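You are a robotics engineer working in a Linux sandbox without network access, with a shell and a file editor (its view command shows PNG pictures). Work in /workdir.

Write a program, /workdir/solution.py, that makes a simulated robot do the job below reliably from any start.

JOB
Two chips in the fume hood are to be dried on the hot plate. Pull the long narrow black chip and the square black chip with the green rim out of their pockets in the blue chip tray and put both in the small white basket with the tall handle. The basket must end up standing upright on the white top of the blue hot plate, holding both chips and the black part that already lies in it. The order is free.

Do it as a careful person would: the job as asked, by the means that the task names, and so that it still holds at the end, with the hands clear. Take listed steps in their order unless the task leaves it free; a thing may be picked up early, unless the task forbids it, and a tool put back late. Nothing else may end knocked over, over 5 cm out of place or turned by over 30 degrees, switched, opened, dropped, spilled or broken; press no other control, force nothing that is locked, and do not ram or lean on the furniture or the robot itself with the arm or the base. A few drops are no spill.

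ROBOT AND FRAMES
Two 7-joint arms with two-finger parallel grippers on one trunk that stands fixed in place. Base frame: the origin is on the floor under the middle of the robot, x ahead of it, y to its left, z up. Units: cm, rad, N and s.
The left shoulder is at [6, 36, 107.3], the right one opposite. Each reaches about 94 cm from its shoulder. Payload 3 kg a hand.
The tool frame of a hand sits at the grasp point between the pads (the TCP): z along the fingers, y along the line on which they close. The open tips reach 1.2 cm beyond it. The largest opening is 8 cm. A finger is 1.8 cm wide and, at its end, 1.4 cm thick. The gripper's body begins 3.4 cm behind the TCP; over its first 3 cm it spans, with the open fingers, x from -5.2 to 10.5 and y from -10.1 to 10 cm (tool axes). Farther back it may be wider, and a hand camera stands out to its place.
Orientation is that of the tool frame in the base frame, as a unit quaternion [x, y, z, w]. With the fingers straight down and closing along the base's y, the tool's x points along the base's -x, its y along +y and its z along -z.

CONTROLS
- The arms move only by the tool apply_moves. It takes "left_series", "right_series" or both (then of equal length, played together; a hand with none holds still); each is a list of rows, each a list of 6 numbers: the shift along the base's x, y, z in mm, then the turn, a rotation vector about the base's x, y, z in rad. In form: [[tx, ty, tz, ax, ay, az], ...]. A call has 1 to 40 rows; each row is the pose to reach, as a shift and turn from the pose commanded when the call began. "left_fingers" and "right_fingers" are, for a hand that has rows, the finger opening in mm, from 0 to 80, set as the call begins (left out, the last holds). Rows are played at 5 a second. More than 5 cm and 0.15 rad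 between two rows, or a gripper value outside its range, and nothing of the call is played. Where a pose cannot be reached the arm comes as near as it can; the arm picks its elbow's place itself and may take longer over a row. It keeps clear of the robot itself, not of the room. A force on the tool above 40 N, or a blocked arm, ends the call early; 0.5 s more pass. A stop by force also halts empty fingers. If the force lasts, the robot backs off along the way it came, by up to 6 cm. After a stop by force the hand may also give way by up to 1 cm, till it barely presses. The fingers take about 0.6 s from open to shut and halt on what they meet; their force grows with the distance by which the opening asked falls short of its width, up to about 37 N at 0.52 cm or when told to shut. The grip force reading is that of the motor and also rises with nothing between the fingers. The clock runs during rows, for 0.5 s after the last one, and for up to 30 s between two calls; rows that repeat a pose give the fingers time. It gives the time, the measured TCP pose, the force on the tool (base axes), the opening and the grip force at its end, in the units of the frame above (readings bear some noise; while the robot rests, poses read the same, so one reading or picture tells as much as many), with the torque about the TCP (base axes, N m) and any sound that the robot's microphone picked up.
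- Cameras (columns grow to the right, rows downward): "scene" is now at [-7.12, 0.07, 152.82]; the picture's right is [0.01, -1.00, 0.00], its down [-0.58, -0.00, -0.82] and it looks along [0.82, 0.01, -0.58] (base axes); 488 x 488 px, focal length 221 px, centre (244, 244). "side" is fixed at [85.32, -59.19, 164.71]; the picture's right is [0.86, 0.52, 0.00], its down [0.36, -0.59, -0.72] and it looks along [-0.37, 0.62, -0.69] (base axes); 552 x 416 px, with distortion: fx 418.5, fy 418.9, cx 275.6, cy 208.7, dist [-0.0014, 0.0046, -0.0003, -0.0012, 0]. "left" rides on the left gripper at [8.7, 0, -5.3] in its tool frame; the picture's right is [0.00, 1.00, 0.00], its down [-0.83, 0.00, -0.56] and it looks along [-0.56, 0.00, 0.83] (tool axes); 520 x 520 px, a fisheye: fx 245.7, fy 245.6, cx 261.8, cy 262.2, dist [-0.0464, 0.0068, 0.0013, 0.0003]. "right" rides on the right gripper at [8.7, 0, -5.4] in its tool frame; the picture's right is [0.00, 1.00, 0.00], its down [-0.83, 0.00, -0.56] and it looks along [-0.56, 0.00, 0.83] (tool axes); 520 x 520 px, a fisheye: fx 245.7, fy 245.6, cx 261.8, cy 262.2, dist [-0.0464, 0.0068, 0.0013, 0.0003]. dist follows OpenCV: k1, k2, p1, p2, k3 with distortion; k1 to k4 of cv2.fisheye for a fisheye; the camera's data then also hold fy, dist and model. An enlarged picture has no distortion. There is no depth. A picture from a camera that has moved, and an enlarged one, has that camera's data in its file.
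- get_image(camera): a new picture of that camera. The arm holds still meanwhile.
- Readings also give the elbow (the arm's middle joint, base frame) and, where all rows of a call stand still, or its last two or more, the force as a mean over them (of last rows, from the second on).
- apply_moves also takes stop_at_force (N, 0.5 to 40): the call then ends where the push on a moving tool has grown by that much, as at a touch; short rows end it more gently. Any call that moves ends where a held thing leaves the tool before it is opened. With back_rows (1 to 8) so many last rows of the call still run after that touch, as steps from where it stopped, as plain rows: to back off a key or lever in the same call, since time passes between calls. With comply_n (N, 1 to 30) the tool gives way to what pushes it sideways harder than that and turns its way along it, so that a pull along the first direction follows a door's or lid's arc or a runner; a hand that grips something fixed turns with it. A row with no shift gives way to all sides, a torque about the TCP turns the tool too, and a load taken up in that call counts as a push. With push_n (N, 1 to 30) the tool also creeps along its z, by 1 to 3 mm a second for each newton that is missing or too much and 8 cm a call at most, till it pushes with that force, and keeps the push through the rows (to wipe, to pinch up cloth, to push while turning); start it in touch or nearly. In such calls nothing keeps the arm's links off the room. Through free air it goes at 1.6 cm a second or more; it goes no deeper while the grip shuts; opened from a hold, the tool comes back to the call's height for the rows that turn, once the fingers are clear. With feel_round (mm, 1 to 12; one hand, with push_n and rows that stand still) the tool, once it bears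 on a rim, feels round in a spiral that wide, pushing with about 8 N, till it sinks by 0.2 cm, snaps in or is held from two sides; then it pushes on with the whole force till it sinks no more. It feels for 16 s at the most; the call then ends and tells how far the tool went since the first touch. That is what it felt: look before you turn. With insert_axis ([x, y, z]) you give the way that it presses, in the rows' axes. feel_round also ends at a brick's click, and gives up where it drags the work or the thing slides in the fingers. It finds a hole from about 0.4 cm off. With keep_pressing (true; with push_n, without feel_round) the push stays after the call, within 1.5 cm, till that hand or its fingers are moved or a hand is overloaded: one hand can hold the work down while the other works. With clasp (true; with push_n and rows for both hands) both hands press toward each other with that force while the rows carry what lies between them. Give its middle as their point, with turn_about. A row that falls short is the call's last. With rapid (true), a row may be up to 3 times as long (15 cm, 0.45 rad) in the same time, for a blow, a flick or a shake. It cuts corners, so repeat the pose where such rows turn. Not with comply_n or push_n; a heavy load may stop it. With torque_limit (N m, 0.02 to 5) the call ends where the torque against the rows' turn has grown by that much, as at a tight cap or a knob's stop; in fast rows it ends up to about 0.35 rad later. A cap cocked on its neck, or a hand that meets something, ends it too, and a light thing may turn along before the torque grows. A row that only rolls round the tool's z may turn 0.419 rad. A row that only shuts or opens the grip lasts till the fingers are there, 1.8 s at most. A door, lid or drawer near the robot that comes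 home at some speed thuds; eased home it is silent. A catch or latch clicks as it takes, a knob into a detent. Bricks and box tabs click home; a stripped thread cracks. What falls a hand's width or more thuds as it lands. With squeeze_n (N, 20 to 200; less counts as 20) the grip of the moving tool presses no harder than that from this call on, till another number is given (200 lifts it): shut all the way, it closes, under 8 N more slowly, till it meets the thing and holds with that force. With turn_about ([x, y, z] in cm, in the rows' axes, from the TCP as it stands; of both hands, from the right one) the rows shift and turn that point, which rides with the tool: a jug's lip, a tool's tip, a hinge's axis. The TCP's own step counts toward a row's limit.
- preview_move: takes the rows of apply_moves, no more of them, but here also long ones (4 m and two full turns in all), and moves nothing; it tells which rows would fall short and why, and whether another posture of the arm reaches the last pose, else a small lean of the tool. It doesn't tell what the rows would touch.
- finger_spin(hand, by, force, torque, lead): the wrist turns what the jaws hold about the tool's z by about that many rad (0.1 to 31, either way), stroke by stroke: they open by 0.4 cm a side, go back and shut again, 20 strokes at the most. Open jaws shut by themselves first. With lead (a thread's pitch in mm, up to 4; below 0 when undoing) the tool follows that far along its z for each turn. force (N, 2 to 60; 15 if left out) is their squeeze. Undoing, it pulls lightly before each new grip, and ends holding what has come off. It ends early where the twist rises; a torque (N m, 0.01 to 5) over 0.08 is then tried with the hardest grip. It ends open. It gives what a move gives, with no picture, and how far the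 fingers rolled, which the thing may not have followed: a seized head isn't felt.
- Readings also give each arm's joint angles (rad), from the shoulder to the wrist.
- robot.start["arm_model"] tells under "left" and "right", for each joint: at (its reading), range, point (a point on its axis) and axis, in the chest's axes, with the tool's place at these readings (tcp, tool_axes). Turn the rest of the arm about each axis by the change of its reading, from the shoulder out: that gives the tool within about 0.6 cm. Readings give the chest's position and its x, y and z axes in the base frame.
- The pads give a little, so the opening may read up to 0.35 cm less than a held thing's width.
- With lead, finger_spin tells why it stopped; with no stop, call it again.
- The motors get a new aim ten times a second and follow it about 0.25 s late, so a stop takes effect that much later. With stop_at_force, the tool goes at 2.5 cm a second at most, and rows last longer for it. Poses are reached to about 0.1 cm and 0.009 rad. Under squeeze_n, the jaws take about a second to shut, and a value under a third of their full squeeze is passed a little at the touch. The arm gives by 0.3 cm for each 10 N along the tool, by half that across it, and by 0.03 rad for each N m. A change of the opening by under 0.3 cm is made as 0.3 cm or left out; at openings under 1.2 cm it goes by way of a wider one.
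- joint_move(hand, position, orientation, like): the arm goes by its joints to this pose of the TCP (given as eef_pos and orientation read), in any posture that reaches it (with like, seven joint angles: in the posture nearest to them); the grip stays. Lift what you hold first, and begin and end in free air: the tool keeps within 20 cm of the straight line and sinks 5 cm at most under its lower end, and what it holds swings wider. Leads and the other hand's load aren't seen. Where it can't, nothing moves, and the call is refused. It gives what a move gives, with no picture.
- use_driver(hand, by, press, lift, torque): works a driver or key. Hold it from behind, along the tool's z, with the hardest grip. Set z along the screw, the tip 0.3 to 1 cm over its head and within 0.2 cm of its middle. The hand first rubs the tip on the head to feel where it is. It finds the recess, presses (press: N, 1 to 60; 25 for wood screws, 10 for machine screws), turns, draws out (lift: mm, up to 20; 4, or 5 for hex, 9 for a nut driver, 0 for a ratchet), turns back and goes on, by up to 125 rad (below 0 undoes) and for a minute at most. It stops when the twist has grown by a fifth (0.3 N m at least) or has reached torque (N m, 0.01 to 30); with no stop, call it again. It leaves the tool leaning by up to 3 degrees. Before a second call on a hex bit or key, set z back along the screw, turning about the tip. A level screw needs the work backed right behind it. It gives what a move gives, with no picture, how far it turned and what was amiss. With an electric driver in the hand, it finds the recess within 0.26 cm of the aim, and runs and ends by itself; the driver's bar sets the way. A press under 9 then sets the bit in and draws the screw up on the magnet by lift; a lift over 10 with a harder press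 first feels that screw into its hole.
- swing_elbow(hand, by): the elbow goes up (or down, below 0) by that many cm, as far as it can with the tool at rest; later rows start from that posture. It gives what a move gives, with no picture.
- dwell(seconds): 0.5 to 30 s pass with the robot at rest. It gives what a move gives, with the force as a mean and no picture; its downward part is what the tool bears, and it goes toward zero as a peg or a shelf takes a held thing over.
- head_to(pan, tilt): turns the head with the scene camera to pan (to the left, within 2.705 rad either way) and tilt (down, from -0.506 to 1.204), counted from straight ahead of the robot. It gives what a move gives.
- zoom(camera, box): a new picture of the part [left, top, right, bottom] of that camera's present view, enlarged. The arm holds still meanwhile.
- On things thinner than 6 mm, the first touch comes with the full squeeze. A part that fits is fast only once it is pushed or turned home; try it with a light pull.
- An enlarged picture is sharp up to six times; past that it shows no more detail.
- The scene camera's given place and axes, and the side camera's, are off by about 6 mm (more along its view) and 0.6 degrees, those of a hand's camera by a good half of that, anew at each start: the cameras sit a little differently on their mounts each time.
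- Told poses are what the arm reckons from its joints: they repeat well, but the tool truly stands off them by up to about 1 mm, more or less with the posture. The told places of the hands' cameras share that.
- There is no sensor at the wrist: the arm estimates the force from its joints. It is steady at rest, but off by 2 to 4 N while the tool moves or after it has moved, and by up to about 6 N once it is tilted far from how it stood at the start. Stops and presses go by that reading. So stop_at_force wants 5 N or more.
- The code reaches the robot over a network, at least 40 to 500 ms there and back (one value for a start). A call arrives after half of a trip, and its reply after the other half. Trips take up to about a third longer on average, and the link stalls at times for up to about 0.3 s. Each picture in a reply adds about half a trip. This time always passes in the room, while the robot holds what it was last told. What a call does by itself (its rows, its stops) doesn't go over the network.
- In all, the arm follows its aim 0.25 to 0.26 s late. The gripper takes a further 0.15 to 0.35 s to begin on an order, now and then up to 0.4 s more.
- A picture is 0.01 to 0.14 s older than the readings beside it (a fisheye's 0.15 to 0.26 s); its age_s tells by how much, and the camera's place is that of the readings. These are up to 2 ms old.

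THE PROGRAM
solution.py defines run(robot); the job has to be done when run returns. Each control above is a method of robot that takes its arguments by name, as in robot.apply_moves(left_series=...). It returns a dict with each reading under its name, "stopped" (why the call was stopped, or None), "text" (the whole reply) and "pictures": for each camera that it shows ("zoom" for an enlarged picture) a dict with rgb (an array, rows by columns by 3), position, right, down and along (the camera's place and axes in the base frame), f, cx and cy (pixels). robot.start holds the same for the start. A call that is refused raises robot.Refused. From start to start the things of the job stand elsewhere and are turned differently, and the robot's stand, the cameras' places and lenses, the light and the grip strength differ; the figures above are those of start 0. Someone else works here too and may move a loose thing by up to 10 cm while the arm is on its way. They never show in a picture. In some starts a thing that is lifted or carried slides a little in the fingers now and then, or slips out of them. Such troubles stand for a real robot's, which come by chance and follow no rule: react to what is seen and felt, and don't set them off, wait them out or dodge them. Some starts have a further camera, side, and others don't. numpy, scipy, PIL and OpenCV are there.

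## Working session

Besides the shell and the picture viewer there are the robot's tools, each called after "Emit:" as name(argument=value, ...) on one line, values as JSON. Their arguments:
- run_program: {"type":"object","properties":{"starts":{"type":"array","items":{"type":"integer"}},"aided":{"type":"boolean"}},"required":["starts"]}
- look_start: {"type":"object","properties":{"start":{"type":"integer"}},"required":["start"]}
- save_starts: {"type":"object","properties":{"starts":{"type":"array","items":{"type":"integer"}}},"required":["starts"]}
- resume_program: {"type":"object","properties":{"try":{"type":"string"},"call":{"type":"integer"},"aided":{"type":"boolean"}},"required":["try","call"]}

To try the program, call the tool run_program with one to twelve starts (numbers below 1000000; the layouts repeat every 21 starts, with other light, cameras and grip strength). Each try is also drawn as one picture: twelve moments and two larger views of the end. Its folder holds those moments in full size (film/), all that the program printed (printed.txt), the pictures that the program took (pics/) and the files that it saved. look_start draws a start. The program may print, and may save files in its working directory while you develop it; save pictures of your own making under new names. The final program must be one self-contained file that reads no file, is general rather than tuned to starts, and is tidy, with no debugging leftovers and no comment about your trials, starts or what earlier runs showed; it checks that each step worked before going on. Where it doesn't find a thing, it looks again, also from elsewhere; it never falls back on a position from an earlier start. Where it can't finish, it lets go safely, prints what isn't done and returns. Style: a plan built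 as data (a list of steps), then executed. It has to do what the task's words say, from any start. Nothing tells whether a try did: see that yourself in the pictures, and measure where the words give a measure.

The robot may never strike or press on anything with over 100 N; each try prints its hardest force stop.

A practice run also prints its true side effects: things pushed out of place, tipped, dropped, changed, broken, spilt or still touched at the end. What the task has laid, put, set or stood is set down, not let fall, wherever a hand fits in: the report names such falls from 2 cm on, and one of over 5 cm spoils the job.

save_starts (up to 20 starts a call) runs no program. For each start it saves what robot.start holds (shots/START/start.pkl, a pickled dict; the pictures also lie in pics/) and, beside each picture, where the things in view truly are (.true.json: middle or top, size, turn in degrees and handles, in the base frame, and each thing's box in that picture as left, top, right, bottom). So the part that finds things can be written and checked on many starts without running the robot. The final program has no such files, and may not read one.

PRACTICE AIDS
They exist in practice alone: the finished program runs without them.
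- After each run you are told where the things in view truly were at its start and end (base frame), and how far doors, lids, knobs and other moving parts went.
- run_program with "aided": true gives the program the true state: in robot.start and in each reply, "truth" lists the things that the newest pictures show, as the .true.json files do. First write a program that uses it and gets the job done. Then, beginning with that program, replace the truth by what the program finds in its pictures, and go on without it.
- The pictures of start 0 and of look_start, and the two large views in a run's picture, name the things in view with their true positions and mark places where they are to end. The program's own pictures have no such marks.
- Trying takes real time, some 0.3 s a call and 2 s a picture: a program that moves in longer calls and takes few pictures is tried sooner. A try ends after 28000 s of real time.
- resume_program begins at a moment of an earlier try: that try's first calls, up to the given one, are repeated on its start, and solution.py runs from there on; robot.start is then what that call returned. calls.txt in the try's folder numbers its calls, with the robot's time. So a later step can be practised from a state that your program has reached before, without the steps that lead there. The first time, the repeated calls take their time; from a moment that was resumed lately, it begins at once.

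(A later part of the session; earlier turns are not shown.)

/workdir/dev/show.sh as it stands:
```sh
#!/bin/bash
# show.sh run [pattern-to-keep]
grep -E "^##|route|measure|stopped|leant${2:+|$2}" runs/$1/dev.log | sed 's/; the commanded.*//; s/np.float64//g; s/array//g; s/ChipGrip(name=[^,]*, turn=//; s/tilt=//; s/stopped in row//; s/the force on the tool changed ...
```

```bash
cd /workdir; cat src/d_vision.py src/e_scene.py
```

```text
# ---------------------------------------------------------------- pictures

def ramp(values, zero, one):
    return np.clip((values - zero) / (one - zero), 0, 1)


def blur(image, sigma):
    return cv2.GaussianBlur(image, (0, 0), sigma)


def grid(low, high, step, z):
    """Points (rows along x, columns along y, 3) of a level rectangle."""
    x, y = np.meshgrid(np.arange(low[0], high[0], step), np.arange(low[1], high[1], step), indexing="ij")
    return np.stack([x, y, np.full_like(x, z)], -1)


class View:
    """A picture that is read at points in space, in colours relative to the bench's."""

    def __init__(self, picture, shift=(0, 0, 0), twist=(0, 0, 0)):
        self.picture = picture
        self.position = np.array(picture["position"], float) + shift
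        self.axes = Rotation.from_rotvec(twist).apply([picture["right"], picture["down"], picture["along"]])
        self.rgb = np.array(picture["rgb"], np.float32)
        if picture.get("model") == "fisheye":
            rows, columns = np.indices(self.rgb.shape[:2])
            self.rgb[np.hypot(columns - picture["cx"], rows - picture["cy"]) > 0.47 * len(rows)] = np.nan
        self.features = {}
        self.glare = 0.0    # 1 where even the bench is burnt out to white

    def project(self, points):
        camera = self.picture
        local = (np.asarray(points, float) - self.position) @ self.axes.T
        depth = np.maximum(local[..., 2], 1e-3)
        if camera.get("model") == "fisheye":
            radius = np.maximum(np.hypot(local[..., 0], local[..., 1]), 1e-6)
            angle = np.arctan2(radius, depth)
            scale = angle * np.polyval([*camera["dist"][::-1], 1], angle ** 2) / radius
        else:
            scale = 1 / depth
        focal = np.array([camera["f"], camera.get("fy", camera["f"])])
        return local[..., :2] * scale[..., None] * focal + [camera["cx"], camera["cy"]]

    def sample(self, image, points):
        """The image's values at points (n, m, 3); NaN where it shows nothing of them."""
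        pixels = np.clip(self.project(points), -9, 9999).astype(np.float32)
        return cv2.remap(image, pixels, None, cv2.INTER_LINEAR, borderValue=(np.nan,) * 4)

    def read(self, feature, points):
        return self.sample(self.features[feature], points)

    def hide(self, points, border=2):
        """Blanks the convex thing with these corners."""
        hull = cv2.convexHull(np.clip(self.project(points), -9999, 9999).astype(np.int32))
        mask = cv2.fillConvexPoly(np.zeros(self.rgb.shape[:2], np.uint8), hull, 1)
        mask = cv2.polylines(mask, [hull], True, 1, 2 * border + 1) > 0
        for image in (self.rgb, *self.features.values()):
            image[mask] = np.nan

    def bench_colour(self, low, high):
        """The colour of the yellowest bright share of what shows in this part of the bench."""
        colours = self.sample(self.rgb, grid(low, high, 0.5, BENCH_Z)).reshape(-1, 3)
        colours = colours[np.nan_to_num(colours[:, 1]) > 70]
        if len(colours) < 200:
            raise Setback("the picture shows too little of the bench")
        tint = colours[:, 2] / (colours[:, 0] + colours[:, 1])
        return np.median(colours[tint < np.percentile(tint, 20) * 1.12], 0)

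    def balance(self, bench_colour):
        """Works out the features by which things are told from the bench."""
        red, green, blue = np.moveaxis(np.log((self.rgb + 8) / (bench_colour + 8)), 2, 0)
        bluish = blur(blue - (red + green) / 2, 0.7)
        self.glare = ramp(bench_colour[2], 170, 235)
        shade = (red + self.glare * blue).astype(np.float32)
        self.features = {
            "bluish": bluish,
            "edgy": np.sqrt(blur((blur(shade, 0.8) - blur(shade, 2.0)) ** 2, 2.0)),
            "blue": ramp(bluish, 0.45, 0.8),
            "light": ramp(blue, -0.3, 0.6),
            "dark": ramp(np.maximum(red, blue), -0.4, -1.0),
            "green": ramp(blur(green - np.maximum(red, blue), 0.7), 0.0, 0.25),
            "white": ramp(bluish, 0.08, 0.17) * ramp(bluish, 0.7, 0.5) * ramp(red, -0.7, -0.4),
        }
        return self


# ---------------------------------------------------------------- finding things

def outline(length, width, z):
    """Points round a level rectangle."""
    spacing = (length + width) / 24
    xs = np.linspace(-length / 2, length / 2, round(length / spacing) + 1)
    ys = np.linspace(-width / 2, width / 2, round(width / spacing) + 1)
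    return np.array([(x, y, z) for x in xs for y in ys if x in (xs[0], xs[-1]) or y in (ys[0], ys[-1])])


def outlines(length, width, z, offsets):
    return np.concatenate([outline(length + 2 * offset, width + 2 * offset, z) for offset in offsets])


@dataclass
class Shape:
    """How a thing looks: each part adds the weighted mean of a feature at its points."""
    parts: list
    period: float
    step: float
    certain: float
    fading: float = 0.0     # the share of its score that a white thing loses in glare

    def score(self, view, stands):
        total = np.zeros(len(stands))
        for feature, weight, points in self.parts:
            values = view.read(feature, placed(stands, points))
            seen = np.isfinite(values)
            total += weight * np.nansum(values, 1) / np.maximum(seen.sum(1), 1)
            total -= np.maximum(0.7 - seen.mean(1), 0) * 3
        return total

    def refine(self, view, stand):
        moves = np.array(list(itertools.product((-1, 0, 1), (-1, 0, 1), (0,), (-1, 0, 1))))
        for size in (1, 1, 1, 0.5, 0.5, 0.25, 0.25, 0.12):
            stands = stand + moves * size * [self.step, self.step, 0, 3]
            scores = self.score(view, stands)
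            stand = stands[scores.argmax()]
        return scores.max(), stand

    def search(self, view, low, high, z, count=3):
        """The best (score, stand) on the level z within a rectangle, best first."""
        reach = max(np.linalg.norm(points[:, :2], axis=1).max() for _, _, points in self.parts)
        pad = int(reach / self.step) + 1
        floor = grid(np.subtract(low[:2], pad * self.step), np.add(high[:2], pad * self.step), self.step, z)
        yaws = np.arange(0, self.period, 7.5)
        maps = np.zeros((len(yaws), *floor.shape[:2]), np.float32)
        for feature, level in {(feature, points[0, 2]) for feature, _, points in self.parts}:
            plane = view.read(feature, floor + level * UP)
            plane = blur(np.nan_to_num(plane), 0.8)
            for total, yaw in zip(maps, yaws):
                kernel = np.zeros((2 * pad + 1, 2 * pad + 1), np.float32)
                for _, weight, points in (p for p in self.parts if (p[0], p[2][0, 2]) == (feature, level)):
                    cells = np.round(points @ yawed(-yaw) / self.step).astype(int) + pad
                    np.add.at(kernel, (cells[:, 0], cells[:, 1]), weight / len(points))
                total += cv2.filter2D(plane, -1, kernel)
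        floor, maps = floor[pad:-pad, pad:-pad], maps[:, pad:-pad, pad:-pad]
        best, found = maps.max(0), []
        for _ in range(count):
            i, j = np.unravel_index(best.argmax(), best.shape)
            found.append(self.refine(view, np.array([*floor[i, j], yaws[maps[:, i, j].argmax()]])))
            best[np.linalg.norm(floor - floor[i, j], axis=2) < reach] = -9
        return sorted(found, key=lambda entry: -entry[0])


SHAPES = {
    PLATE: Shape([("white", 1, outlines(18.6, 18.6, 0, (-0.5, -1.2, -2.5))),
                  ("white", -1, outlines(18.6, 18.6, 0, (0.5, 1.2, 2.0)))], 90, 0.4, 0.5, 0.4),
    BASKET: Shape([("light", 1, outline(6.7, 6.7, RIM_HEIGHT)),
                   ("light", -1, outlines(6.7, 6.7, RIM_HEIGHT, (-0.45, 0.45))),
                   ("white", 0.2, outline(6.7, 6.7, RIM_HEIGHT)),
                   ("dark", 0.2, outlines(2.4, 2.4, 2.0, (0, -0.6)))], 90, 0.2, 0.52, 0.4),
    TRAY: Shape([("blue", 1, outlines(11, 16, 0.5, (-0.4, -1.2, -3.0))),
                 ("blue", -1, outlines(11, 16, 0.5, (0.5, 1.2)))], 180, 0.4, 0.45),
    SQUARE: Shape([("dark", 1, outlines(3.35, 3.35, 0.25, (-0.15, -0.4, -0.9))),
                   ("dark", -1, outlines(3.35, 3.35, 0.25, (0.15, 0.4))),
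                   ("dark", -0.6, outline(5.5, 5.5, 0.25)),
                   ("green", 0.5, outline(3.1, 3.1, 0.25))], 90, 0.15, 0.75),
    LONG: Shape([("dark", 1, outlines(3.7, 1.4, 0.6, (-0.1, -0.3, -0.5))),
                 ("dark", -0.7, outlines(3.7, 1.4, 0.6, (0.2, 0.45, 0.7))),
                 ("dark", -0.7, outline(6.0, 4.0, 0.6)),
                 ("dark", -0.4, corners((-2.4, -0.3, 0.6), (2.4, 0.3, 0.6)))], 180, 0.15, 0.5),
}


def handle_side(view, stand):
    """The basket's stand with its yaw at the side over which the handle shows."""
    stands = stand + np.outer([0, 90, 180, 270], [0, 0, 0, 1])
    stick = placed(stands, [(TAB[0], 0, z) for z in np.arange(5.0, 15.1, 0.5)])
    across = np.cross(stick - view.position, UP)
    across *= np.where(stick[..., 2:] - stand[2] > 12.2, 1.7, 0.8) / np.linalg.norm(across, axis=2, keepdims=True)
    contrast = 0
    for feature, weight in (("bluish", 2), ("light", 1)):
        middle, left, right = (view.read(feature, stick + side * across) for side in (0, 1, -1))
        ridge = np.maximum(np.minimum(middle - left, middle - right), np.minimum(left - middle, right - middle) / 2)
        contrast = contrast + weight * np.nan_to_num(np.clip(ridge, 0, 0.2)).mean(1)
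    stands[:, 3] = wrap(stands[:, 3])
    return stands[contrast.argmax()]


# ---------------------------------------------------------------- what stands where

BODIES = {      # boxes (low, high) round each thing's stand
    BASKET: [((-3.5, -3.5, 0), (3.5, 3.5, 3.7)), ((2.8, -1.2, 0), (3.7, 1.2, 15.5))],
    PLATE: [((-14, -10, BENCH_Z - PLATE_Z), (10, 10, 0))],
    TRAY: [((-5.5, -8, 0), (5.5, 8, 0.7))],
    SQUARE: [((-1.75, -1.75, 0), (1.75, 1.75, 0.4))],
    LONG: [((-1.85, -0.7, 0), (1.85, 0.7, 1.0))],
}


@dataclass
class Scene:
    """The bench's corners, the things that were found, and whatever else stands there."""
    near: np.ndarray
    far: np.ndarray
    stands: dict = field(default_factory=dict)
    clutter: Clutter = None
    doubt: float = 0.0      # how far off all these places may be

    @property
    def loose_chips(self):
        return [name for name in (SQUARE, LONG) if name in self.stands]

    def stand(self, name):
        if name not in self.stands:
            raise Setback(f"the {name} is not to be seen")
        return self.stands[name]

    def with_stand(self, name, stand):
        return replace(self, stands={**self.stands, name: np.asarray(stand, float)})

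    def boxes(self, names, least=0.3, ample=2.5):
        return [Box(*box, least + self.doubt, ample + self.doubt, self.stands[name])
                for name in names if name in self.stands for box in BODIES[name]]

    def covers(self, name, point, grow=0.0):
        """Whether the point lies above or below the thing."""
        return any(box.distance(np.array([*point[:2], box.stand[2]])) <= grow for box in self.boxes([name]))

    def standing(self):
        """The tall things on the bench, but for the basket."""
        return self.boxes([PLATE]) + [self.clutter]

    def lying(self):
        return self.boxes([TRAY, SQUARE, LONG], 0, 0.6)

    def room(self, side):
        """The hood with what stands in it, the robot's body and its other, resting arm.
        A basket that is not to be seen may stand anywhere, so the arm then keeps above it."""
        front, right, left, big = self.near[0], self.near[1], self.far[1], 500
        floor = BENCH_Z if BASKET in self.stands else BENCH_Z + 17
        other, berth = sorted((-26 * side, -big * side)), (2 + self.doubt, 4.5 + self.doubt)
        return self.standing() + [
            Box((front - 4.5 - self.doubt, -big, SASH_Z), (front + 6.5 + self.doubt, big, big)),    # sash
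            Box((front - 6, -big, 0), (big, big, floor), -0.3, 0.1),                                # bench
            Box((front - 5, left, 0), (big, big, big), *berth),                                     # left wall
            Box((front - 5, -big, 0), (big, right, big), *berth),                                   # right wall
            Box((front + 14, -big, 103), (big, right + 14, 115), *berth),                           # its taps
            Box((-22, -11, 0), (2, 11, 165), 0, 2),                                                 # mast and head
            Box((-8, -46, 0), (14, 46, 112), 0, 8),                                                 # shoulders
            Box((-40, other[0], 0), (30, other[1], 150), 0, 2)]                                     # other arm

    def room_for_travel(self, side):
        """The same with the basket, and with wider berths for moves by the joints."""
        above_bench = Box((self.near[0] - 8, -500, 0), (500, 500, BENCH_Z), 5, 9)
        return self.room(side) + self.boxes([BASKET, PLATE], 2, 6) + [above_bench]


def hide_thing(view, name, stand, grow=0.0, border=1):
    for low, high in BODIES[name]:
        view.hide(placed(stand, corners(np.subtract(low, grow), np.add(high, grow))), border)


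def dip(profile, places, size):
    """Where a profile steps down and, about size further on, up again."""
    slope = np.nan_to_num(ndimage.gaussian_filter1d(profile, 2, order=1))
    steps = np.tanh(slope / 0.015)
    fit = steps - steps[:, None] - ((places - places[:, None] - size) / 5) ** 2
    return places[list(np.unravel_index(fit.argmax(), fit.shape))]


def bench_corners(view):
    """The near right and far left corners of the hood's bench, which is yellower than all round it."""
    floor = grid((20, -125), (150, 90), 0.5, BENCH_Z)
    xs, ys = floor[:, 0, 0], floor[0, :, 1]
    bluish = np.ma.masked_invalid(np.clip(view.read("bluish", floor), -0.3, 0.3))
    front, back = dip(np.ma.median(bluish[:, np.abs(ys + 15) < 45], 1).filled(np.nan), xs, BENCH_SIZE[0])
    right, left = dip(np.ma.median(bluish[np.abs(xs - back + 14) < 11], 0).filled(np.nan), ys, BENCH_SIZE[1])
    return np.array([front, right]), np.array([back, left])


def find_clutter(view, scene):
    """All else on the bench that shows edges and is no stain."""
    for name, stand in scene.stands.items():
        hide_thing(view, name, stand, 0.5, 5)
    step = 0.4
    floor = grid(scene.near + 5, scene.far - 6, step, BENCH_Z)
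    stains = ndimage.binary_dilation(view.read("bluish", floor) < -0.07 - 0.15 * view.glare, iterations=2)
    edges = ndimage.binary_opening((view.read("edgy", floor) > 0.016) & ~stains, iterations=3)
    blobs = ndimage.binary_opening(ndimage.binary_closing(edges, np.ones((3, 3)), 3), iterations=5)
    labels, _ = ndimage.label(blobs)
    return Clutter(blobs & (np.bincount(labels.ravel())[labels] * step ** 2 > 35), floor[0, 0], step)
```

```bash
cd /workdir; cat src/f_plan.py src/g_eyes.py
```

```text
# ---------------------------------------------------------------- choosing how to move

CHIP_SIZES = {SQUARE: (3.45, 3.45), LONG: (3.7, 1.4)}
LAY_HEIGHT = 3.3       # of a chip above the basket's underside, when it is let go
CARRY_HEIGHT = 4.0     # keeps the basket clear even if it slides to the top of its handle
LAY_TILT = 40.0
PINCH_TILT = 25.0
PROP_SHIFT = 1.7       # brings the square chip's end, but not its middle, over its pocket's wall


@dataclass(frozen=True)
class ChipGrip:
    """How a chip is held.  It is taken off centre, so that it juts out downwards when
    the hand is tilted further and reaches deeper into the basket than the fingers do."""
    name: str
    turn: float     # the hand's heading, counted from the chip's yaw
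    tilt: float

    @property
    def width(self):
        length, breadth = CHIP_SIZES[self.name]
        return length if self.turn % 180 else breadth

    @property
    def held_point(self):
        """The middle of the chip's underside, in tool axes."""
        behind_corners = 0.28 if self.name == SQUARE else -0.27
        return PAD_CORNER + behind_corners * turn([0, 1, 0], np.radians(self.tilt))[:, 0]

    def awkwardness(self, scene):
        """A cost for holding the long chip by its ends, and for a finger that would land on something higher."""
        chip = scene.stands[self.name]
        tips = placed(chip + [0, 0, 0, self.turn], outline(2.4, self.width + 4.2, 0) + [0.8, 0, 0])
        higher = set(scene.loose_chips) - {self.name} | (set() if scene.covers(TRAY, chip) else {TRAY})
        in_the_way = any(box.distance(tips).min() < 0 for box in scene.boxes(higher))
        return 0.5 * (self.width > 3.6) + 1.0 * in_the_way


@dataclass
class Route:
    """A choice that works: the hand, the posture to begin in, the poses, and how good it is."""
    hand: str
    joints: np.ndarray
    choice: tuple
    path: np.ndarray
    margin: float
    worth: float    # the margin less the choice's costs


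def pinch_path(chip, heading):
    """Hover, and the pads' corners level with the chip's underside."""
    pinch = make_pose(chip, heading, PINCH_TILT, PAD_CORNER)
    return [shifted(pinch, up=2), pinch]


def pick_path(grip, chip, heading):
    """Hover, finger tips level with the chip's underside, lifted."""
    low = make_pose(chip, heading, grip.tilt, grip.held_point)
    return [shifted(low, up=2), low, shifted(low, up=5)]


def lay_path(grip, basket, heading):
    """Look, hover, chip inside the basket, hover, look."""
    inside = make_pose(basket[:3] + LAY_HEIGHT * UP, heading, LAY_TILT, grip.held_point)
    look = shifted(make_pose(basket, heading, 25), up=15, ahead=-4)
    return [look, shifted(inside, up=4), inside, shifted(inside, up=4), look]


def load_path(chip, basket, grip, lay_turn, over):
    """The chip's whole trip; over tells whether it passes above the basket's handle."""
    heading = wrap(chip[3] + grip.turn)
    picking = pick_path(grip, chip, heading)
    look = shifted(picking[1], up=9, ahead=4)
    if grip.name == SQUARE:
        picking = pinch_path(chip, heading) + [shifted(pose, ahead=PROP_SHIFT) for pose in picking]
    laying = lay_path(grip, basket, wrap(basket[3] + lay_turn))
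    level = basket[2] + (19.5 if over else 12)
    return [look, *picking, at_height(picking[-1], level), at_height(laying[0], max(level, laying[0][2])), *laying]


def carry_path(basket, goal, side, tilt, heading_turn):
    """Look, near, grip, lifted, on the way, raised, above the goal, set down, off, clear."""
    grip = make_pose(placed(basket, [TAB])[0], wrap(basket[3] + side), tilt)
    end = make_pose(placed(goal, [TAB])[0], grip[3] + heading_turn, tilt)
    low, high = grip[2] + CARRY_HEIGHT, max(grip[2], end[2]) + CARRY_HEIGHT
    length = max(apart(basket, goal), 1)
    rising = np.clip(1 - 26 / length, 0, 1) if goal[2] > basket[2] + 1 else 1
    between = grip + rising * (end - grip)
    clear = 4.5 + tilt / 14
    return [shifted(grip, up=clear, ahead=-3 - tilt / 12), shifted(grip, back=3.5), grip, at_height(grip, low),
            at_height(between, low), at_height(between, high), at_height(end, high), end,
            shifted(end, back=3.5), shifted(end, up=clear, ahead=-3)]


class Planner:
    """Tries choices on the arm models and gives the best that keeps clear of everything."""

    def __init__(self, models):
        self.models = models
        self.failed = []    # routes that went wrong; others are preferred to their like

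    def best(self, scene, choices, paths, legs, costs, limits=1.0, rival=None):
        """legs[i] lists what leg i must miss besides the room."""
        paths, found = np.array(paths), rival
        for hand, model in self.models.items():
            room = scene.room(model.side)
            joints, margins = model.enter(paths, [room + extra for extra in legs])
            margins = np.minimum(margins, limits)
            values = np.where(margins > 0, margins - costs, -np.inf)
            values -= 0.002 * np.linalg.norm(paths[:, 0, :3] - model.shoulder, axis=1)
            for route in self.failed:
                values -= 0.3 * (route.hand == hand) * (np.linalg.norm(joints - route.joints, axis=1) < 0.6)
            i = values.argmax()
            if values[i] > (found.worth if found else -np.inf):
                found = Route(hand, joints[i], choices[i], paths[i], margins[i], values[i])
        return found

    def load(self, scene, name):
        """The best route for a chip into the basket, or None."""
        chip, basket = scene.stand(name), scene.stand(BASKET)
        found = None
        for tilt in (0, PINCH_TILT):
            grips = {grip: grip.awkwardness(scene) for grip in (ChipGrip(name, 90 * i, tilt) for i in range(4))}
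            choices = list(itertools.product(grips, (0, -20, 20, -40, 40), (False, True)))
            paths = np.array([load_path(chip, basket, *choice) for choice in choices])
            costs = np.array([grips[grip] + (lay / 60) ** 2 + 0.2 * over for grip, lay, over in choices])
            costs += np.abs(paths[:, 0, 3] - paths[:, -1, 3]) / 1000 + tilt / 100
            legs = [scene.boxes([BASKET])] * (paths.shape[1] - 5) + [scene.lying()] * 4
            found = self.best(scene, choices, paths, legs, costs, rival=found)
            if found is not None and found.margin > 0.3 and found.worth > -0.3:
                break
        return found

    def carry(self, scene, goals, goal_costs):
        """The best route for the basket to one of these stands, or None."""
        basket = scene.stands[BASKET]
        choices, costs = [], []
        for (goal, cost), side, tilt in itertools.product(zip(goals, goal_costs), (0, 90, 180, 270), (0, 20, 35, 50)):
            heading = wrap(basket[3] + side)
            swing = wrap(goal[3] + side) - heading
            choices.append((goal, side, tilt, swing))
            costs.append(cost + abs(swing) / 900 + abs(tilt - 20) / 300 + 0.05 * (side % 180 == 0))
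        paths = np.array([carry_path(basket, *choice) for choice in choices])
        part = np.linspace(0, 1, 16)[:, None]
        tabs = np.concatenate([paths[:, i, None] + part * (paths[:, i + 1] - paths[:, i])[:, None] for i in (3, 5)], 1)
        middles = tabs[..., :3] - yawed(basket[3] + tabs[..., 3] - paths[:, 2, None, 3]) @ TAB
        from_plate = np.where(middles[..., 2] > PLATE_Z + 1, 9, scene.boxes([PLATE])[0].distance(middles) - 5)
        from_clutter = scene.clutter.distance(middles)
        from_clutter -= np.minimum(from_clutter[:, :1] - 1.5, 5)
        limits = np.minimum(from_plate, from_clutter).min(1) / 1.5
        return self.best(scene, choices, paths, [scene.lying()] * 9, np.array(costs), limits)

    def inspect(self, scene, point):
        """The best route to a pose from which a hand's camera sees a point steeply and from close by."""
        choices = list(itertools.product((0, -40, 40), (0, 20, 40), (10, 30), (17, 23, 30)))
        paths, costs = [], []
        for heading, tilt, slant, distance in choices:
            eye = shifted(make_pose(point, heading, tilt + slant), back=distance)
            paths.append([make_pose(eye, heading, tilt, CAMERA)] * 2)
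            costs.append((tilt + slant) / 80 + distance / 30 + abs(heading) / 400)
        return self.best(scene, choices, paths, [scene.boxes([BASKET], 1, 4)], np.array(costs))

    @staticmethod
    def escape(scene, arm):
        """A pose above and behind the hand's from which the arm can travel freely."""
        model, pose = arm.model, arm.pose
        ends = np.array([shifted(pose, up, back) for up in (4, 1, 7, 10) for back in (0, 4, 8)])
        joints = np.tile(arm.read("joint angles"), (len(ends), 1))
        free = model.follow(joints, np.array([(pose, end) for end in ends]), [scene.room(model.side)]) > 0
        freedom = model.margins(model.solve(joints, ends, 8)[0], scene.room_for_travel(model.side))
        values = np.minimum(freedom, 0.6).sum(1) - 0.01 * np.linalg.norm(ends - pose, axis=1)
        return ends[np.where(free, values, -np.inf).argmax()]

    def deliver(self, scene):
        """The best route for the basket onto the hot plate, or None."""
        plate, basket = scene.stand(PLATE), scene.stand(BASKET)
        goals = [np.array([*plate[:3], basket[3] + swing]) for swing in range(-90, 91, 30)]
        route = self.carry(scene, goals, np.zeros(len(goals)))
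        if route is None or route.margin < 0.3:
            nearer = [goal - [2, 0, 0, 0] for goal in goals]
            route = self.carry(scene, goals + nearer, np.repeat([0, 0.1], len(goals)))
        return route

    def readiness(self, scene):
        """The margin with which the rest of the job can be done from where the basket stands."""
        margin = 1.0
        for name in scene.loose_chips:
            route = self.load(scene, name)
            if route is None:
                return 0.0
            margin = min(margin, route.margin)
        route = self.deliver(scene)
        return min(margin, max(route.margin if route else 0, 0.1 if scene.loose_chips else 0))

    @staticmethod
    def free_spots(scene, count):
        """Places for the basket on the bare bench, the handiest first."""
        spots = grid(scene.near + 9, np.minimum(scene.far - 9, (88, np.inf)), 2, BENCH_Z).reshape(-1, 3)
        spots = spots[np.min([box.distance(spots) for box in scene.standing()], 0) > 13]
        spots = spots[np.min([box.distance(spots) for box in scene.lying()] + [spots[:, 2]], 0) > 7.5]
        wanted = [scene.stands[name][:3] for name in scene.loose_chips + [PLATE]]
        effort = np.mean([np.linalg.norm(spots - point, axis=1) for point in wanted], 0) + 0.5 * spots[:, 0]
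        chosen = []
        for spot in spots[effort.argsort()]:
            if len(chosen) < count and all(apart(spot, other) > 7 for other in chosen):
                chosen.append(spot)
        return chosen

    def restand(self, scene, least):
        """A route that stands the basket readier than least, else one that turns it
        some way towards that; None if there is neither."""
        found, fallback = None, None
        for spot in self.free_spots(scene, 6 if least > 0 else 12):
            shoulders = [model.shoulder for model in self.models.values()]
            away = spot - min(shoulders, key=lambda shoulder: apart(shoulder, spot))
            facing = np.degrees(np.arctan2(away[1], away[0])) / 2
            for turns in ((0, -20, 20), (-40, 40), (-60, 60), (-90, 90, -120, 120, 150, -150)):
                goals = [np.array([*spot, facing + off]) for off in turns]
                route = self.carry(scene, goals, np.abs(turns) / 200)
                if route is None:
                    continue
                gain = abs(wrap(scene.stands[BASKET][3] - facing)) - abs(wrap(route.choice[0][3] - facing))
                if gain > 25 and (fallback is None or route.margin + gain / 60 > fallback[0]):
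                    fallback = route.margin + gain / 60, route
                margin = min(route.margin, self.readiness(scene.with_stand(BASKET, route.choice[0])))
                if margin > least:
                    found, least = route, margin
                if margin > 0.5:
                    return found
                if route.margin > 0.5:
                    break
        return found or (fallback[1] if fallback and least <= 0 else None)


# ---------------------------------------------------------------- the cameras

def find(view, name, low, high, z, leniency=1.0):
    """The stand of the thing within a rectangle on the level z, or None."""
    shape = SHAPES[name]
    score, stand = shape.search(view, low, high, z, 2)[0]
    if score < leniency * shape.certain * (1 - shape.fading * view.glare):
        return None
    return handle_side(view, stand) if name == BASKET else stand


def mounting_error(position, pairs, slack, precision):
    """The shift and twist of a camera that best explain pairs of points (as it saw them,
    as they are); slack tells how large both usually are, in cm and rad."""
    rows, misses = [np.diag(1 / np.repeat(slack, 3))], [np.zeros(6)]
    for seen, true in pairs:
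        ray = seen - position
        across = (np.eye(3) - np.outer(ray, ray) / (ray @ ray)) / precision
        rows.append(across @ np.hstack([np.eye(3), -np.cross(np.eye(3), ray)]))
        misses.append(across @ (true - seen))
    return np.split(np.linalg.lstsq(np.vstack(rows), np.hstack(misses), rcond=None)[0], 2)


class HeadCamera:
    """Surveys the bench.  Its mounting error is worked out from a thing whose place a
    hand's camera has measured too."""

    def __init__(self, link):
        self.link = link
        link.call("head_to", pan=0.0, tilt=0.65)
        self.whole = View(link.call("get_image", camera="scene")["pictures"]["scene"])
        self.shift, self.twist = np.zeros(3), np.zeros(3)
        self.aligned = False
        self.comparison = None      # a thing's name, and its stand as seen from here and by a hand's camera
        self.colour = None

    def enlarge(self, low, high):
        pixels = self.whole.project(corners(low, high))
        box = np.clip([*pixels.min(0), *pixels.max(0)], 0, len(self.whole.rgb)).astype(int).tolist()
        return View(self.link.call("zoom", camera="scene", box=box)["pictures"]["zoom"], self.shift, self.twist)

    def align(self, scene):
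        """Works out the mounting error, if the scene shows that the compared thing has not been moved."""
        name, seen, true = self.comparison
        self.comparison = None
        if name in scene.stands and apart(scene.stands[name], seen) < 0.7:
            level = RIM_HEIGHT * (name == BASKET) * UP
            pair = seen[:3] + level, true[:3] + level
            self.shift, self.twist = mounting_error(self.whole.position, [pair], (0.7, 0.011), 0.1)
            self.aligned = True

    def sees_elsewhere(self, name, stand, arm):
        """Whether a thing shows, past the arm, at another place than its stand."""
        view = self.enlarge(stand[:3] - [20, 20, 0], stand[:3] + [20, 20, 0]).balance(self.colour)
        centres, radii = arm.model.balls(arm.read("joint angles")[None])
        for centre, radius in zip(centres[0], radii):
            view.hide(corners(centre - 0.7 * radius, centre + 0.7 * radius))
        found = find(view, name, stand[:2] - 11, stand[:2] + 11, stand[2], 1.1)
        return found is not None and apart(found, stand) > 2.5

    def confirm(self, name, hints, scene, plausible):
        """Enlarges the likeliest places in turn, till one of them shows the thing."""
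        for score, hint in sorted(hints, key=lambda entry: -entry[0]):
            if score < 0.15 or scene.covers(BASKET, hint) or not plausible(name, hint):
                continue
            close = self.enlarge(hint[:3] - [8, 8, 0], hint[:3] + [8, 8, 16 * (name == BASKET)]).balance(self.colour)
            for other in {BASKET, SQUARE} & set(scene.stands):
                hide_thing(close, other, scene.stands[other], 0.1)
            stand = find(close, name, hint[:2] - 3, hint[:2] + 3, hint[2])
            if stand is not None:
                return stand
        return None

    def survey(self, sightings, plausible):
        """The scene.  Earlier sightings hold for what does not show now, and
        plausible(name, place) tells whether a thing can be at a place at all."""
        wide = self.enlarge((40, -62, BENCH_Z), (105, 55, BENCH_Z))
        self.colour = wide.bench_colour((55, -40), (100, 30))
        scene = Scene(*bench_corners(wide.balance(self.colour)))
        low, high = scene.near + 2, np.minimum(scene.far - 2, (105, np.inf))
        plate = find(wide, PLATE, low, high, PLATE_Z)
        if plate is None:
            raise Setback("the hot plate is not to be seen")
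        scene.stands[PLATE] = plate = np.array([*plate[:3], wrap(plate[3], 90)])
        on_plate = {name: SHAPES[name].search(wide, plate[:2] - 8, plate[:2] + 8, PLATE_Z, 1)
                    for name in (BASKET, SQUARE, LONG)}
        hide_thing(wide, PLATE, plate, 1.0)
        tray = find(wide, TRAY, low, high, BENCH_Z)
        if tray is not None:
            scene.stands[TRAY] = tray
        for name, level in LEVELS.items():
            hints = on_plate[name] + SHAPES[name].search(wide, low, high, level, 5)
            hints += [(0.3, sightings[name])] if name in sightings else []
            stand = self.confirm(name, hints, scene, plausible)
            if stand is None:
                stand = sightings.get(name)
            if stand is not None:
                scene.stands[name] = stand
                hide_thing(wide, name, stand, 0.8 if name == BASKET else 0.0, 0)
        scene.clutter = find_clutter(wide, scene)
        return scene


class HandCamera:
    """Measures things from close by.  Its mounting error is worked out from where it
    sees the pads of the open fingers."""

    PADS = np.array([(0.27, -4.39, 0.15), (0.27, 4.39, 0.15)])     # the middles of their outlines, in tool axes

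    def __init__(self, arm):
        self.arm = arm
        self.shift, self.twist = np.zeros(3), np.zeros(3)
        self.brightest = 0.0

    def picture(self):
        return self.arm.link.call("get_image", camera=self.arm.hand)["pictures"][self.arm.hand]

    def calibrate(self, picture):
        """The pads are what is dark in all pictures so far."""
        view, tcp, axes = View(picture), self.arm.read("eef_pos"), self.arm.axes
        step = 0.05
        plane = grid((-3, -7.5), (3, 7.5), step, 0) @ turn([0, 1, 0], 1.0)
        grey, points = view.rgb.mean(2), tcp + plane @ axes.T
        self.brightest = np.fmax(self.brightest, grey / np.nanmedian(view.sample(grey, points)))
        dark = ndimage.binary_opening(view.sample(self.brightest, points) < 0.62, np.ones((9, 9)))
        blobs = []
        for pad in self.PADS:
            labels, _ = ndimage.label(dark & (plane[..., 1] / pad[1] > 0.4))
            blobs.append(plane[labels == np.bincount(labels[labels > 0], minlength=1).argmax()])
        smaller, larger = sorted(len(blob) * step ** 2 for blob in blobs)
        if smaller > 1.8 and larger < min(5.0, 1.3 * smaller):
            pairs = [(blob.mean(0), pad) for blob, pad in zip(blobs, self.PADS)]
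            shift, twist = mounting_error(np.array(CAMERA), pairs, (0.4, 0.006), 0.03)
            if np.linalg.norm(shift) < 1.6:
                self.shift, self.twist = shift, twist

    def look(self, around):
        """A view without the hand in it, balanced on the bench round a point."""
        view = View(self.picture(), self.arm.axes @ self.shift, self.arm.axes @ self.twist)
        half = self.arm.opening / 2
        parts = [((-2.1, -12, -4.5), (2.1, 12, -3.4))]
        for side in (-1, 1):
            parts += [((-0.9, side * (half - 0.2), -1), (0.9, side * (half + 1.5), TIP)),
                      ((-1.1, side * half, -3.4), (1.1, side * (half + 2.7), -1))]
        if self.arm.holding:
            parts.append(((-1.3, -half, 0.5), (3.3, half, 1.9)))
        for low, high in parts:
            view.hide(self.arm.pose[:3] + corners(low, high) @ self.arm.axes.T)
        return view.balance(view.bench_colour(np.subtract(around[:2], (12, 30)), np.add(around[:2], 30)))

    def measure(self, name, stand, scene, reach):
        """The stand of a thing within reach of where it is expected, or None."""
        view = self.look(stand)
        if name in (SQUARE, LONG):
            for other in {BASKET, SQUARE} & set(scene.stands) - {name}:
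                hide_thing(view, other, scene.stands[other], 0.1)
        if stand[2] < PLATE_Z:
            hide_thing(view, PLATE, scene.stands[PLATE])
        return find(view, name, stand[:2] - reach, stand[:2] + reach, stand[2], 0.75 if reach < 8 else 1.0)
```

```bash
cd /workdir; cat src/h_job.py; cat build.py
```

```text
# ---------------------------------------------------------------- the job

class Job:
    """The robot at work: what it knows, and the things it can do."""

    def __init__(self, robot):
        link = Link(robot)
        self.arms = {hand: Arm(link, hand) for hand in HANDS}
        self.cameras = {hand: HandCamera(arm) for hand, arm in self.arms.items()}
        for hand, camera in self.cameras.items():
            camera.calibrate(robot.start["pictures"].get(hand) or camera.picture())
        self.head = HeadCamera(link)
        self.planner = Planner({hand: arm.model for hand, arm in self.arms.items()})
        self.scene, self.route = None, None
        self.references = itertools.cycle((SQUARE, LONG, SQUARE, BASKET))
        # The narrow opening keeps a finger on the pocket's wall if the chip has come to lie against it.
        self.pinch_slacks = itertools.cycle((0.7, 0.35, 0.9, 0.4))
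        self.last_places = {}   # where each thing was last seen or held
        self.sightings = {}     # stands known from a hand's camera or from setting a thing down
        self.searched = []      # where a hand's camera has looked for what is missing
        self.refuted = []       # (name, place) where a hand's camera did not find what the head's saw
        self.laid = set()       # the chips that have gone into the basket
        self.least_readiness = 0.3

    # -- getting about

    def go(self, hand, joints, pose):
        """Travels to a pose.  While the fingers are wide open, each new place serves the camera's calibration."""
        arm, camera = self.arms[hand], self.cameras[hand]
        if self.scene is None:
            arm.back_out()
        else:
            arm.travel(joints, pose, self.scene.room_for_travel(arm.model.side))
        if arm.opening > 7.9:
            camera.calibrate(camera.picture())

    def begin(self, route):
        """Brings the route's hand to its first pose."""
        if route is None:
            raise Setback("neither arm has a free way for this")
        self.route = route
        self.go(route.hand, route.joints, route.path[0])
        return self.arms[route.hand]

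    def recover(self):
        """After a setback: frees the hand that was at work."""
        route, self.route = self.route, None
        if route is None:
            return
        self.planner.failed.append(route)
        arm = self.arms[route.hand]
        with suppress(Setback):
            if arm.holding:
                arm.put_back()
        with suppress(Setback):
            arm.glide(self.planner.escape(self.scene, arm), 1.2)

    # -- looking

    def survey(self):
        """Takes both arms out of the way and finds everything anew."""
        self.route = None
        for hand, arm in self.arms.items():
            if not arm.resting:
                self.go(hand, arm.rest_joints, arm.rest_pose)
        if self.head.comparison and not self.head.aligned:
            self.head.align(self.head.survey(self.sightings, self.plausible))
        self.scene = self.head.survey(self.sightings, self.plausible)
        self.last_places.update(self.scene.stands)

    def plausible(self, name, place):
        """A chip is not far from where it was last, nor where a hand's camera has twice found nothing."""
        last = self.last_places.get(name, self.last_places.get(TRAY))
        if name == BASKET or last is None:
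            return True
        return apart(place, last) < 22 and sum(apart(place, at) < 1.5 for of, at in self.refuted if of == name) < 2

    def compare_cameras(self):
        name = next(self.references)
        seen = self.scene.stand(name)
        self.scene.doubt = 2.5
        arm = self.begin(self.planner.inspect(self.scene, seen))
        true = self.cameras[arm.hand].measure(name, seen, self.scene, 6)
        if true is None:
            raise Setback(f"the {arm.hand} hand's camera does not find the {name}")
        self.head.comparison = name, seen, true

    @property
    def missing(self):
        return [name for name in (BASKET, SQUARE, LONG) if name not in {*self.scene.stands, *self.laid}]

    def search(self):
        """Looks with a hand's camera at the likeliest place that is not yet searched."""
        spots = [self.last_places[name] for name in (*self.missing, TRAY, BASKET) if name in self.last_places]
        spots += self.planner.free_spots(self.scene, 30)
        for x, y, *_ in spots:
            if all(apart((x, y), other) > 14 for other in self.searched):
                self.searched.append((x, y))
                arm = self.begin(self.planner.inspect(self.scene, (x, y, BENCH_Z)))
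                for name in self.missing:
                    found = self.cameras[arm.hand].measure(name, np.array([x, y, LEVELS[name], 0]), self.scene, 14)
                    if found is not None and self.plausible(name, found):
                        self.sightings[name] = self.scene.stands[name] = found
                    elif self.lost_at_basket(name) and apart((x, y), self.last_places[name]) < 8:
                        self.laid.add(name)
                return
        raise Setback("there is no place left to look at")

    def lost_at_basket(self, name):
        """Whether a chip was last held over the basket: if it lies nowhere around, it has fallen in."""
        return name != BASKET and name in self.last_places and self.scene.covers(BASKET, self.last_places[name], 4)

    def remeasure(self, arm, name):
        """The thing's exact stand, which must be about the expected one."""
        expected = self.scene.stands[name]
        self.sightings.pop(name, None)
        self.searched.clear()
        found = self.cameras[arm.hand].measure(name, expected, self.scene, 3)
        if found is None:
            self.refuted.append((name, expected))
            raise Setback(f"the {arm.hand} hand's camera does not find the {name}")
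        self.head.comparison = name, expected, found
        found[3] = expected[3] + wrap(found[3] - expected[3], SHAPES[name].period)
        if apart(found, expected) > 2.2 or abs(found[3] - expected[3]) > 20:
            raise Setback(f"the {name} is not where it was")
        return found

    def check_unmoved(self, arm, name):
        if self.head.sees_elsewhere(name, self.scene.stands[name], arm):
            raise Setback(f"the {name} has been moved")

    def check_basket_below(self, arm, basket):
        found = self.cameras[arm.hand].measure(BASKET, basket, self.scene, 11)
        if found is not None and apart(found, basket) > 1.0:
            self.scene = self.scene.with_stand(BASKET, [*found[:3], basket[3]])
            raise Setback("the basket has been moved")

    @staticmethod
    def check_hold(arm, name, width):
        """The long chip is narrower if it has fallen on its side."""
        if not width - (0.85 if name == LONG else 0.4) < arm.opening < width + 0.3:
            raise Setback(f"the fingers do not hold the {name}")

    # -- the chips

    @staticmethod
    def stand_fingers(arm, hover, low, press):
        """Lowers the open fingers beside a chip till they stand on the tray or the bench."""
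        arm.move(hover)
        if not arm.touch_down(low, 0.8, press):
            raise Setback("the fingers feel nothing beside the chip")

    def prop_up(self, arm, grip, chip, heading):
        """The square chip stands only a millimetre proud of its pocket.  It is pinched with
        the pads' corners and laid with one end on the pocket's wall.  Gives its new stand."""
        hover, low = pinch_path(chip, heading)
        self.stand_fingers(arm, hover, low, 0.4)
        pinch = arm.pose
        arm.grip(20)
        self.check_hold(arm, SQUARE, grip.width)
        arm.move(shifted(pinch, up=0.65), 0.3)
        arm.move(shifted(pinch, up=0.5, ahead=PROP_SHIFT), 0.4)
        self.check_hold(arm, SQUARE, grip.width)
        arm.move(shifted(arm.pose, up=0.05), 0.4, opening=grip.width + 0.9)
        arm.move(shifted(arm.pose, up=1.5), 0.8)
        return np.array([*placed([*chip[:3], heading], [(PROP_SHIFT, 0, 0)])[0], chip[3]])

    def take_chip(self, arm, grip, heading):
        """Grips the chip with the finger tips just clear of the tray's ribs, and lifts it."""
        name = grip.name
        on_tray = self.scene.covers(TRAY, self.scene.stands[name])
        in_pocket = name == SQUARE and (on_tray or TRAY not in self.scene.stands)
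        arm.open(grip.width + (next(self.pinch_slacks) if in_pocket else 1.4))
        chip = self.remeasure(arm, name)
        heading += chip[3] - self.scene.stands[name][3]
        if in_pocket:
            chip = self.prop_up(arm, grip, chip, heading)
        hover, low, lifted = pick_path(grip, chip, heading)
        self.stand_fingers(arm, hover, low, -0.05)
        tips = POCKET_Z + arm.pose[2] - low[2]
        if name == LONG and on_tray and tips < RIB_Z - 0.12:
            arm.move(shifted(arm.pose, up=RIB_Z + 0.05 - tips))
        arm.grip(20)
        self.check_hold(arm, name, grip.width)
        arm.move(shifted(arm.pose, up=1.2), 0.3)
        arm.move(lifted, 1.2)
        self.check_hold(arm, name, grip.width)

    def lay_chip(self, arm, grip, heading):
        """Lowers the chip into the basket till it touches or the fingers fit no further, and lets go."""
        name, basket = grip.name, self.remeasure(arm, BASKET)
        _, hover, inside, _, clear = lay_path(grip, basket, heading + basket[3] - self.scene.stands[BASKET][3])
        arm.move(hover, 1.5)
        self.check_hold(arm, name, grip.width)
        self.check_basket_below(arm, basket)
        self.sightings[BASKET] = basket
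        arm.touch_down(inside, 0.0, -0.05)
        if arm.pose[2] > inside[2] + 1.6:
            raise Setback(f"the {name} does not go into the basket")
        arm.open(arm.opening + 0.55)
        self.laid.add(name)
        arm.move(hover, 0.8)
        arm.move(clear)

    def load(self, name):
        route = self.planner.load(self.scene, name)
        arm, grip = self.begin(route), route.choice[0]
        self.take_chip(arm, grip, route.path[0, 3])
        self.laid.discard(name)
        try:
            self.check_unmoved(arm, BASKET)
            for pose in route.path[-7:-4]:
                arm.move(pose, 2.0)
            self.lay_chip(arm, grip, route.path[-1, 3])
        finally:
            if not arm.holding:
                self.last_places[name] = arm.pose

    def chip_inside(self, name):
        return name in self.laid and name not in self.scene.stands

    # -- the basket

    def carry(self, route):
        """Takes the basket by its handle and sets it down at the route's goal."""
        arm = self.begin(route)
        goal, side, tilt, swing = route.choice
        width = 2.4 if side % 180 == 0 else 0.9
        arm.open(width + 3.5)
        basket = self.remeasure(arm, BASKET)
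        path = np.array(carry_path(basket, goal, side, tilt, swing - basket[3] + self.scene.stands[BASKET][3]))
        path[:, 3] += 360 * np.round((route.path[0, 3] - path[0, 3]) / 360)
        near, grip, lifted, between, raised, above, end, off, clear = path[1:]
        arm.move(near, 1.5)
        self.check_basket_below(arm, basket)
        arm.move(grip, 1.0)
        arm.grip(200)
        self.check_hold(arm, BASKET, width)
        try:
            arm.move(lifted, 0.6)
            arm.move(between, 1.8)
            if goal[2] == PLATE_Z:
                self.check_unmoved(arm, PLATE)
            arm.move(raised, 1.8)
            arm.move(above, 1.8)
            if not arm.touch_down(end, 1.0):
                raise Setback("the basket finds nothing to stand on")
        except Setback:
            if not arm.holding:
                dropped = self.dropped_stand(arm, side)
                self.scene = replace(self.scene.with_stand(BASKET, dropped), doubt=2.0)
                self.last_places.update(dict.fromkeys((BASKET, *self.laid), dropped))
            raise
        arm.open(width + 3.5)
        self.sightings[BASKET] = self.scene.stands[BASKET] = goal
        arm.move(off, 1.2)
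        arm.move(clear)

    def dropped_stand(self, arm, side):
        """Where the basket stands if it has slipped straight down out of the hand."""
        yaw = arm.pose[3] - side
        x, y, _ = arm.pose[:3] - yawed(yaw) @ TAB
        return x, y, PLATE_Z if self.scene.covers(PLATE, (x, y)) else BENCH_Z, yaw

    def basket_ready(self):
        if BASKET not in self.scene.stands or self.basket_on_plate() and not self.scene.loose_chips:
            return True
        return self.planner.readiness(self.scene) > self.least_readiness

    def restand_basket(self):
        self.least_readiness = 0.0
        self.carry(self.planner.restand(self.scene, self.planner.readiness(self.scene)))

    def deliver_basket(self):
        self.carry(self.planner.deliver(self.scene))

    def basket_on_plate(self):
        basket, plate = self.scene.stands.get(BASKET), self.scene.stands[PLATE]
        return basket is not None and basket[2] == PLATE_Z and np.abs(basket[:2] - plate[:2]).max() < 4.0


@dataclass(frozen=True)
class Step:
    title: str
    is_done: Callable[[Job], bool]
    act: Callable[[Job], None]
    attempts: int
    asked_for: bool = True


PLAN = [
    Step("check the head's camera against a hand's", lambda job: job.head.aligned, Job.compare_cameras, 8, False),
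    Step("look closer for what is missing", lambda job: not job.missing, Job.search, 12, False),
    Step("stand the basket within easy reach", Job.basket_ready, Job.restand_basket, 10, False),
    Step("lay the long chip in the basket", lambda job: job.chip_inside(LONG), lambda job: job.load(LONG), 12),
    Step("lay the square chip in the basket", lambda job: job.chip_inside(SQUARE), lambda job: job.load(SQUARE), 14),
    Step("stand the basket on the hot plate", Job.basket_on_plate, Job.deliver_basket, 10),
]


def run(robot):
    """Looks, carries out the first step of the plan that is not done, and looks again."""
    job, attempts, failed_looks = Job(robot), Counter(), 0
    while failed_looks < 5:
        step = None
        try:
            job.survey()
            step = next((step for step in PLAN if attempts[step] < step.attempts and not step.is_done(job)), None)
            if step is None:
                break
            attempts[step] += 1
            print("Step:", step.title)
            step.act(job)
        except Setback as setback:
            print("Setback:", setback)
            failed_looks += step is None
            attempts[step] += 3 * (job.route is None)    # trying again helps less if no arm has even set out
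            job.recover()
    undone = [step.title for step in PLAN if step.asked_for and not (job.scene and step.is_done(job))]
    print("Not done: " + "; ".join(undone) if undone else "Done: the basket stands on the hot plate with both chips.")
import sys,glob
s=''.join(open(f).read() for f in sorted(glob.glob('/workdir/src/*.py')))
if len(sys.argv)>1: s+=open('/workdir/dev/harness.py').read().replace('@TRUTH@',str(sys.argv[1]=='truth'))
open('/workdir/solution.py','w').write(s); compile(s,'solution.py','exec'); print(len(s.split('\n')),'lines')
```

```bash
cd /workdir; for r in 037_start5025 037_start5033 037_start5012 037_start5034; do echo "=== $r"; cat runs/$r/printed.txt | head -60; done
```

```text
=== 037_start5025
Setback: what the right hand held has slipped out
Setback: the fingers do not hold the basket
Done: the basket stands on the hot plate with both chips.
=== 037_start5033
Setback: what the right hand held has slipped out
Setback: the right arm finds no free way
Setback: what the right hand held has slipped out
Setback: the fingers do not hold the square chip
Setback: what the left hand held has slipped out
Done: the basket stands on the hot plate with both chips.
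=== 037_start5012
Setback: what the right hand held has slipped out
Setback: the fingers do not hold the square chip
Done: the basket stands on the hot plate with both chips.
=== 037_start5034
Done: the basket stands on the hot plate with both chips.
```

```bash
cd /workdir; cat dev/story.sh; W=200 dev/story.sh 037_start5025 | head -70
```

```text
#!/bin/bash
# story.sh run : steps, setbacks, with the true state at each
W=${W:-150} /workdir/dev/show.sh $1 "truth (long|ball|dipp)" | awk '/truth/{last[$2]=$0; next} /^ +[0-9]+ /&&!/leant/{next} {if(/##/){s=""; for(k in last) s=s" |"substr(last[k],12); if(s!="") print "      "s; delete last}; print}' | sed 's/ball grid chip/sq/; s/dipping basket/bk/; s/long chip \[/lg [/; s/ margin/ m/; s/ \[[-0-9. ]*\] cpu.*//; s/  */ /g; s/## Step: /> /; s/## Setback:/ !!/'
 | bk [54.2, -22.3, 95.2] 8.0 tilt 0 | sq [47.5, -11.0, 88.1] -90.0 tilt 0 | lg [51.4, -1.3, 88.5] -166.0 tilt 5
> check the head's camera against a hand's
 route right (0, 20, 10, 17) m 1.00
 measure right square chip found [ 47.45 -11.08 87.9 -0.36] ERR [-0.05 -0.08 -0.36]
> lay the long chip in the basket
 route left (0, 0), -40, False) m 0.82
 measure left long chip found [51.32 -1.33 87.9 12. ] ERR [-0.08 -0.03 -2. ]
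 measure left basket found [ 53.93 -22.4 87.5 7.5 ] ERR [-0.17 -0.09 -0.5 ]
 measure left basket found [ 53.85 -22.28 87.5 -173.25] ERR [-0.25 0.04 -1.25]
 | sq [47.5, -11.4, 88.1] -91.0 tilt 0 | lg [54.0, -22.3, 89.7] 146.0 tilt 0
> lay the square chip in the basket
 route left (270, 0), -20, False) m 0.79
 measure left square chip found [ 47.51 -11.36 87.9 -0.39] ERR [0.01 0.04 0.61]
 measure left basket found [ 53.98 -22.4 87.5 7.11] ERR [-0.12 -0.09 -0.89]
 measure left basket found [ 54. -22.35 87.5 96.39] ERR [-0.1 -0.04 -1.61]
 | sq [54.3, -22.3, 90.3] -11.0 tilt 0 | lg [53.9, -22.3, 89.7] 146.0 tilt 0
> stand the basket on the hot plate
 route right (([59.75, 22.35, 97. , 37.89]), 0, 50, (30.0)) m 0.35
 measure right basket found [ 54.08 -22.25 87.5 7.86] ERR [-0.02 0.06 -0.14]
 measure right basket found [ 54.13 -22.25 87.5 7.14] ERR [ 0.03 0.06 -0.86]
 | bk [57.6, -12.3, 95.8] 15.0 tilt 8 | sq [57.9, -11.7, 90.8] 8.0 tilt 8 | lg [57.6, -12.0, 90.2] 152.0 tilt 8
 !! what the right hand held has slipped out
> stand the basket on the hot plate
 route right (([59.75, 22.35, 97. , 15.75]), 90, 50, (0.0)) m 0.89
 measure right basket found [ 56.1 -12.17 87.5 -77.64] ERR [-1.4 0.15 -2.64]
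 measure right basket found None ERR None
 | bk [57.3, -10.8, 95.7] 46.0 tilt 6 | sq [57.5, -9.8, 90.7] 40.0 tilt 6 | lg [57.3, -10.2, 90.1] -176.0 tilt 6
 !! the fingers do not hold the basket
> stand the basket on the hot plate
 route right (([59.75, 22.3 , 97. , 13.5 ]), 90, 50, (-30.0)) m 1.00
 measure right basket found [ 55.9 -10.53 87.5 46.14] ERR [-1.33 0.35 0.14]
 measure right basket found [ 55.6 -10.63 87.5 -47.25] ERR [-1.63 0.25 -3.25]
 | bk [59.9, 21.8, 104.7] 14.0 tilt 0 | sq [60.8, 22.2, 99.8] 8.0 tilt 0 | lg [60.5, 22.0, 99.2] 152.0 tilt 0
## Done: the basket stands on the hot plate with both chips.
```

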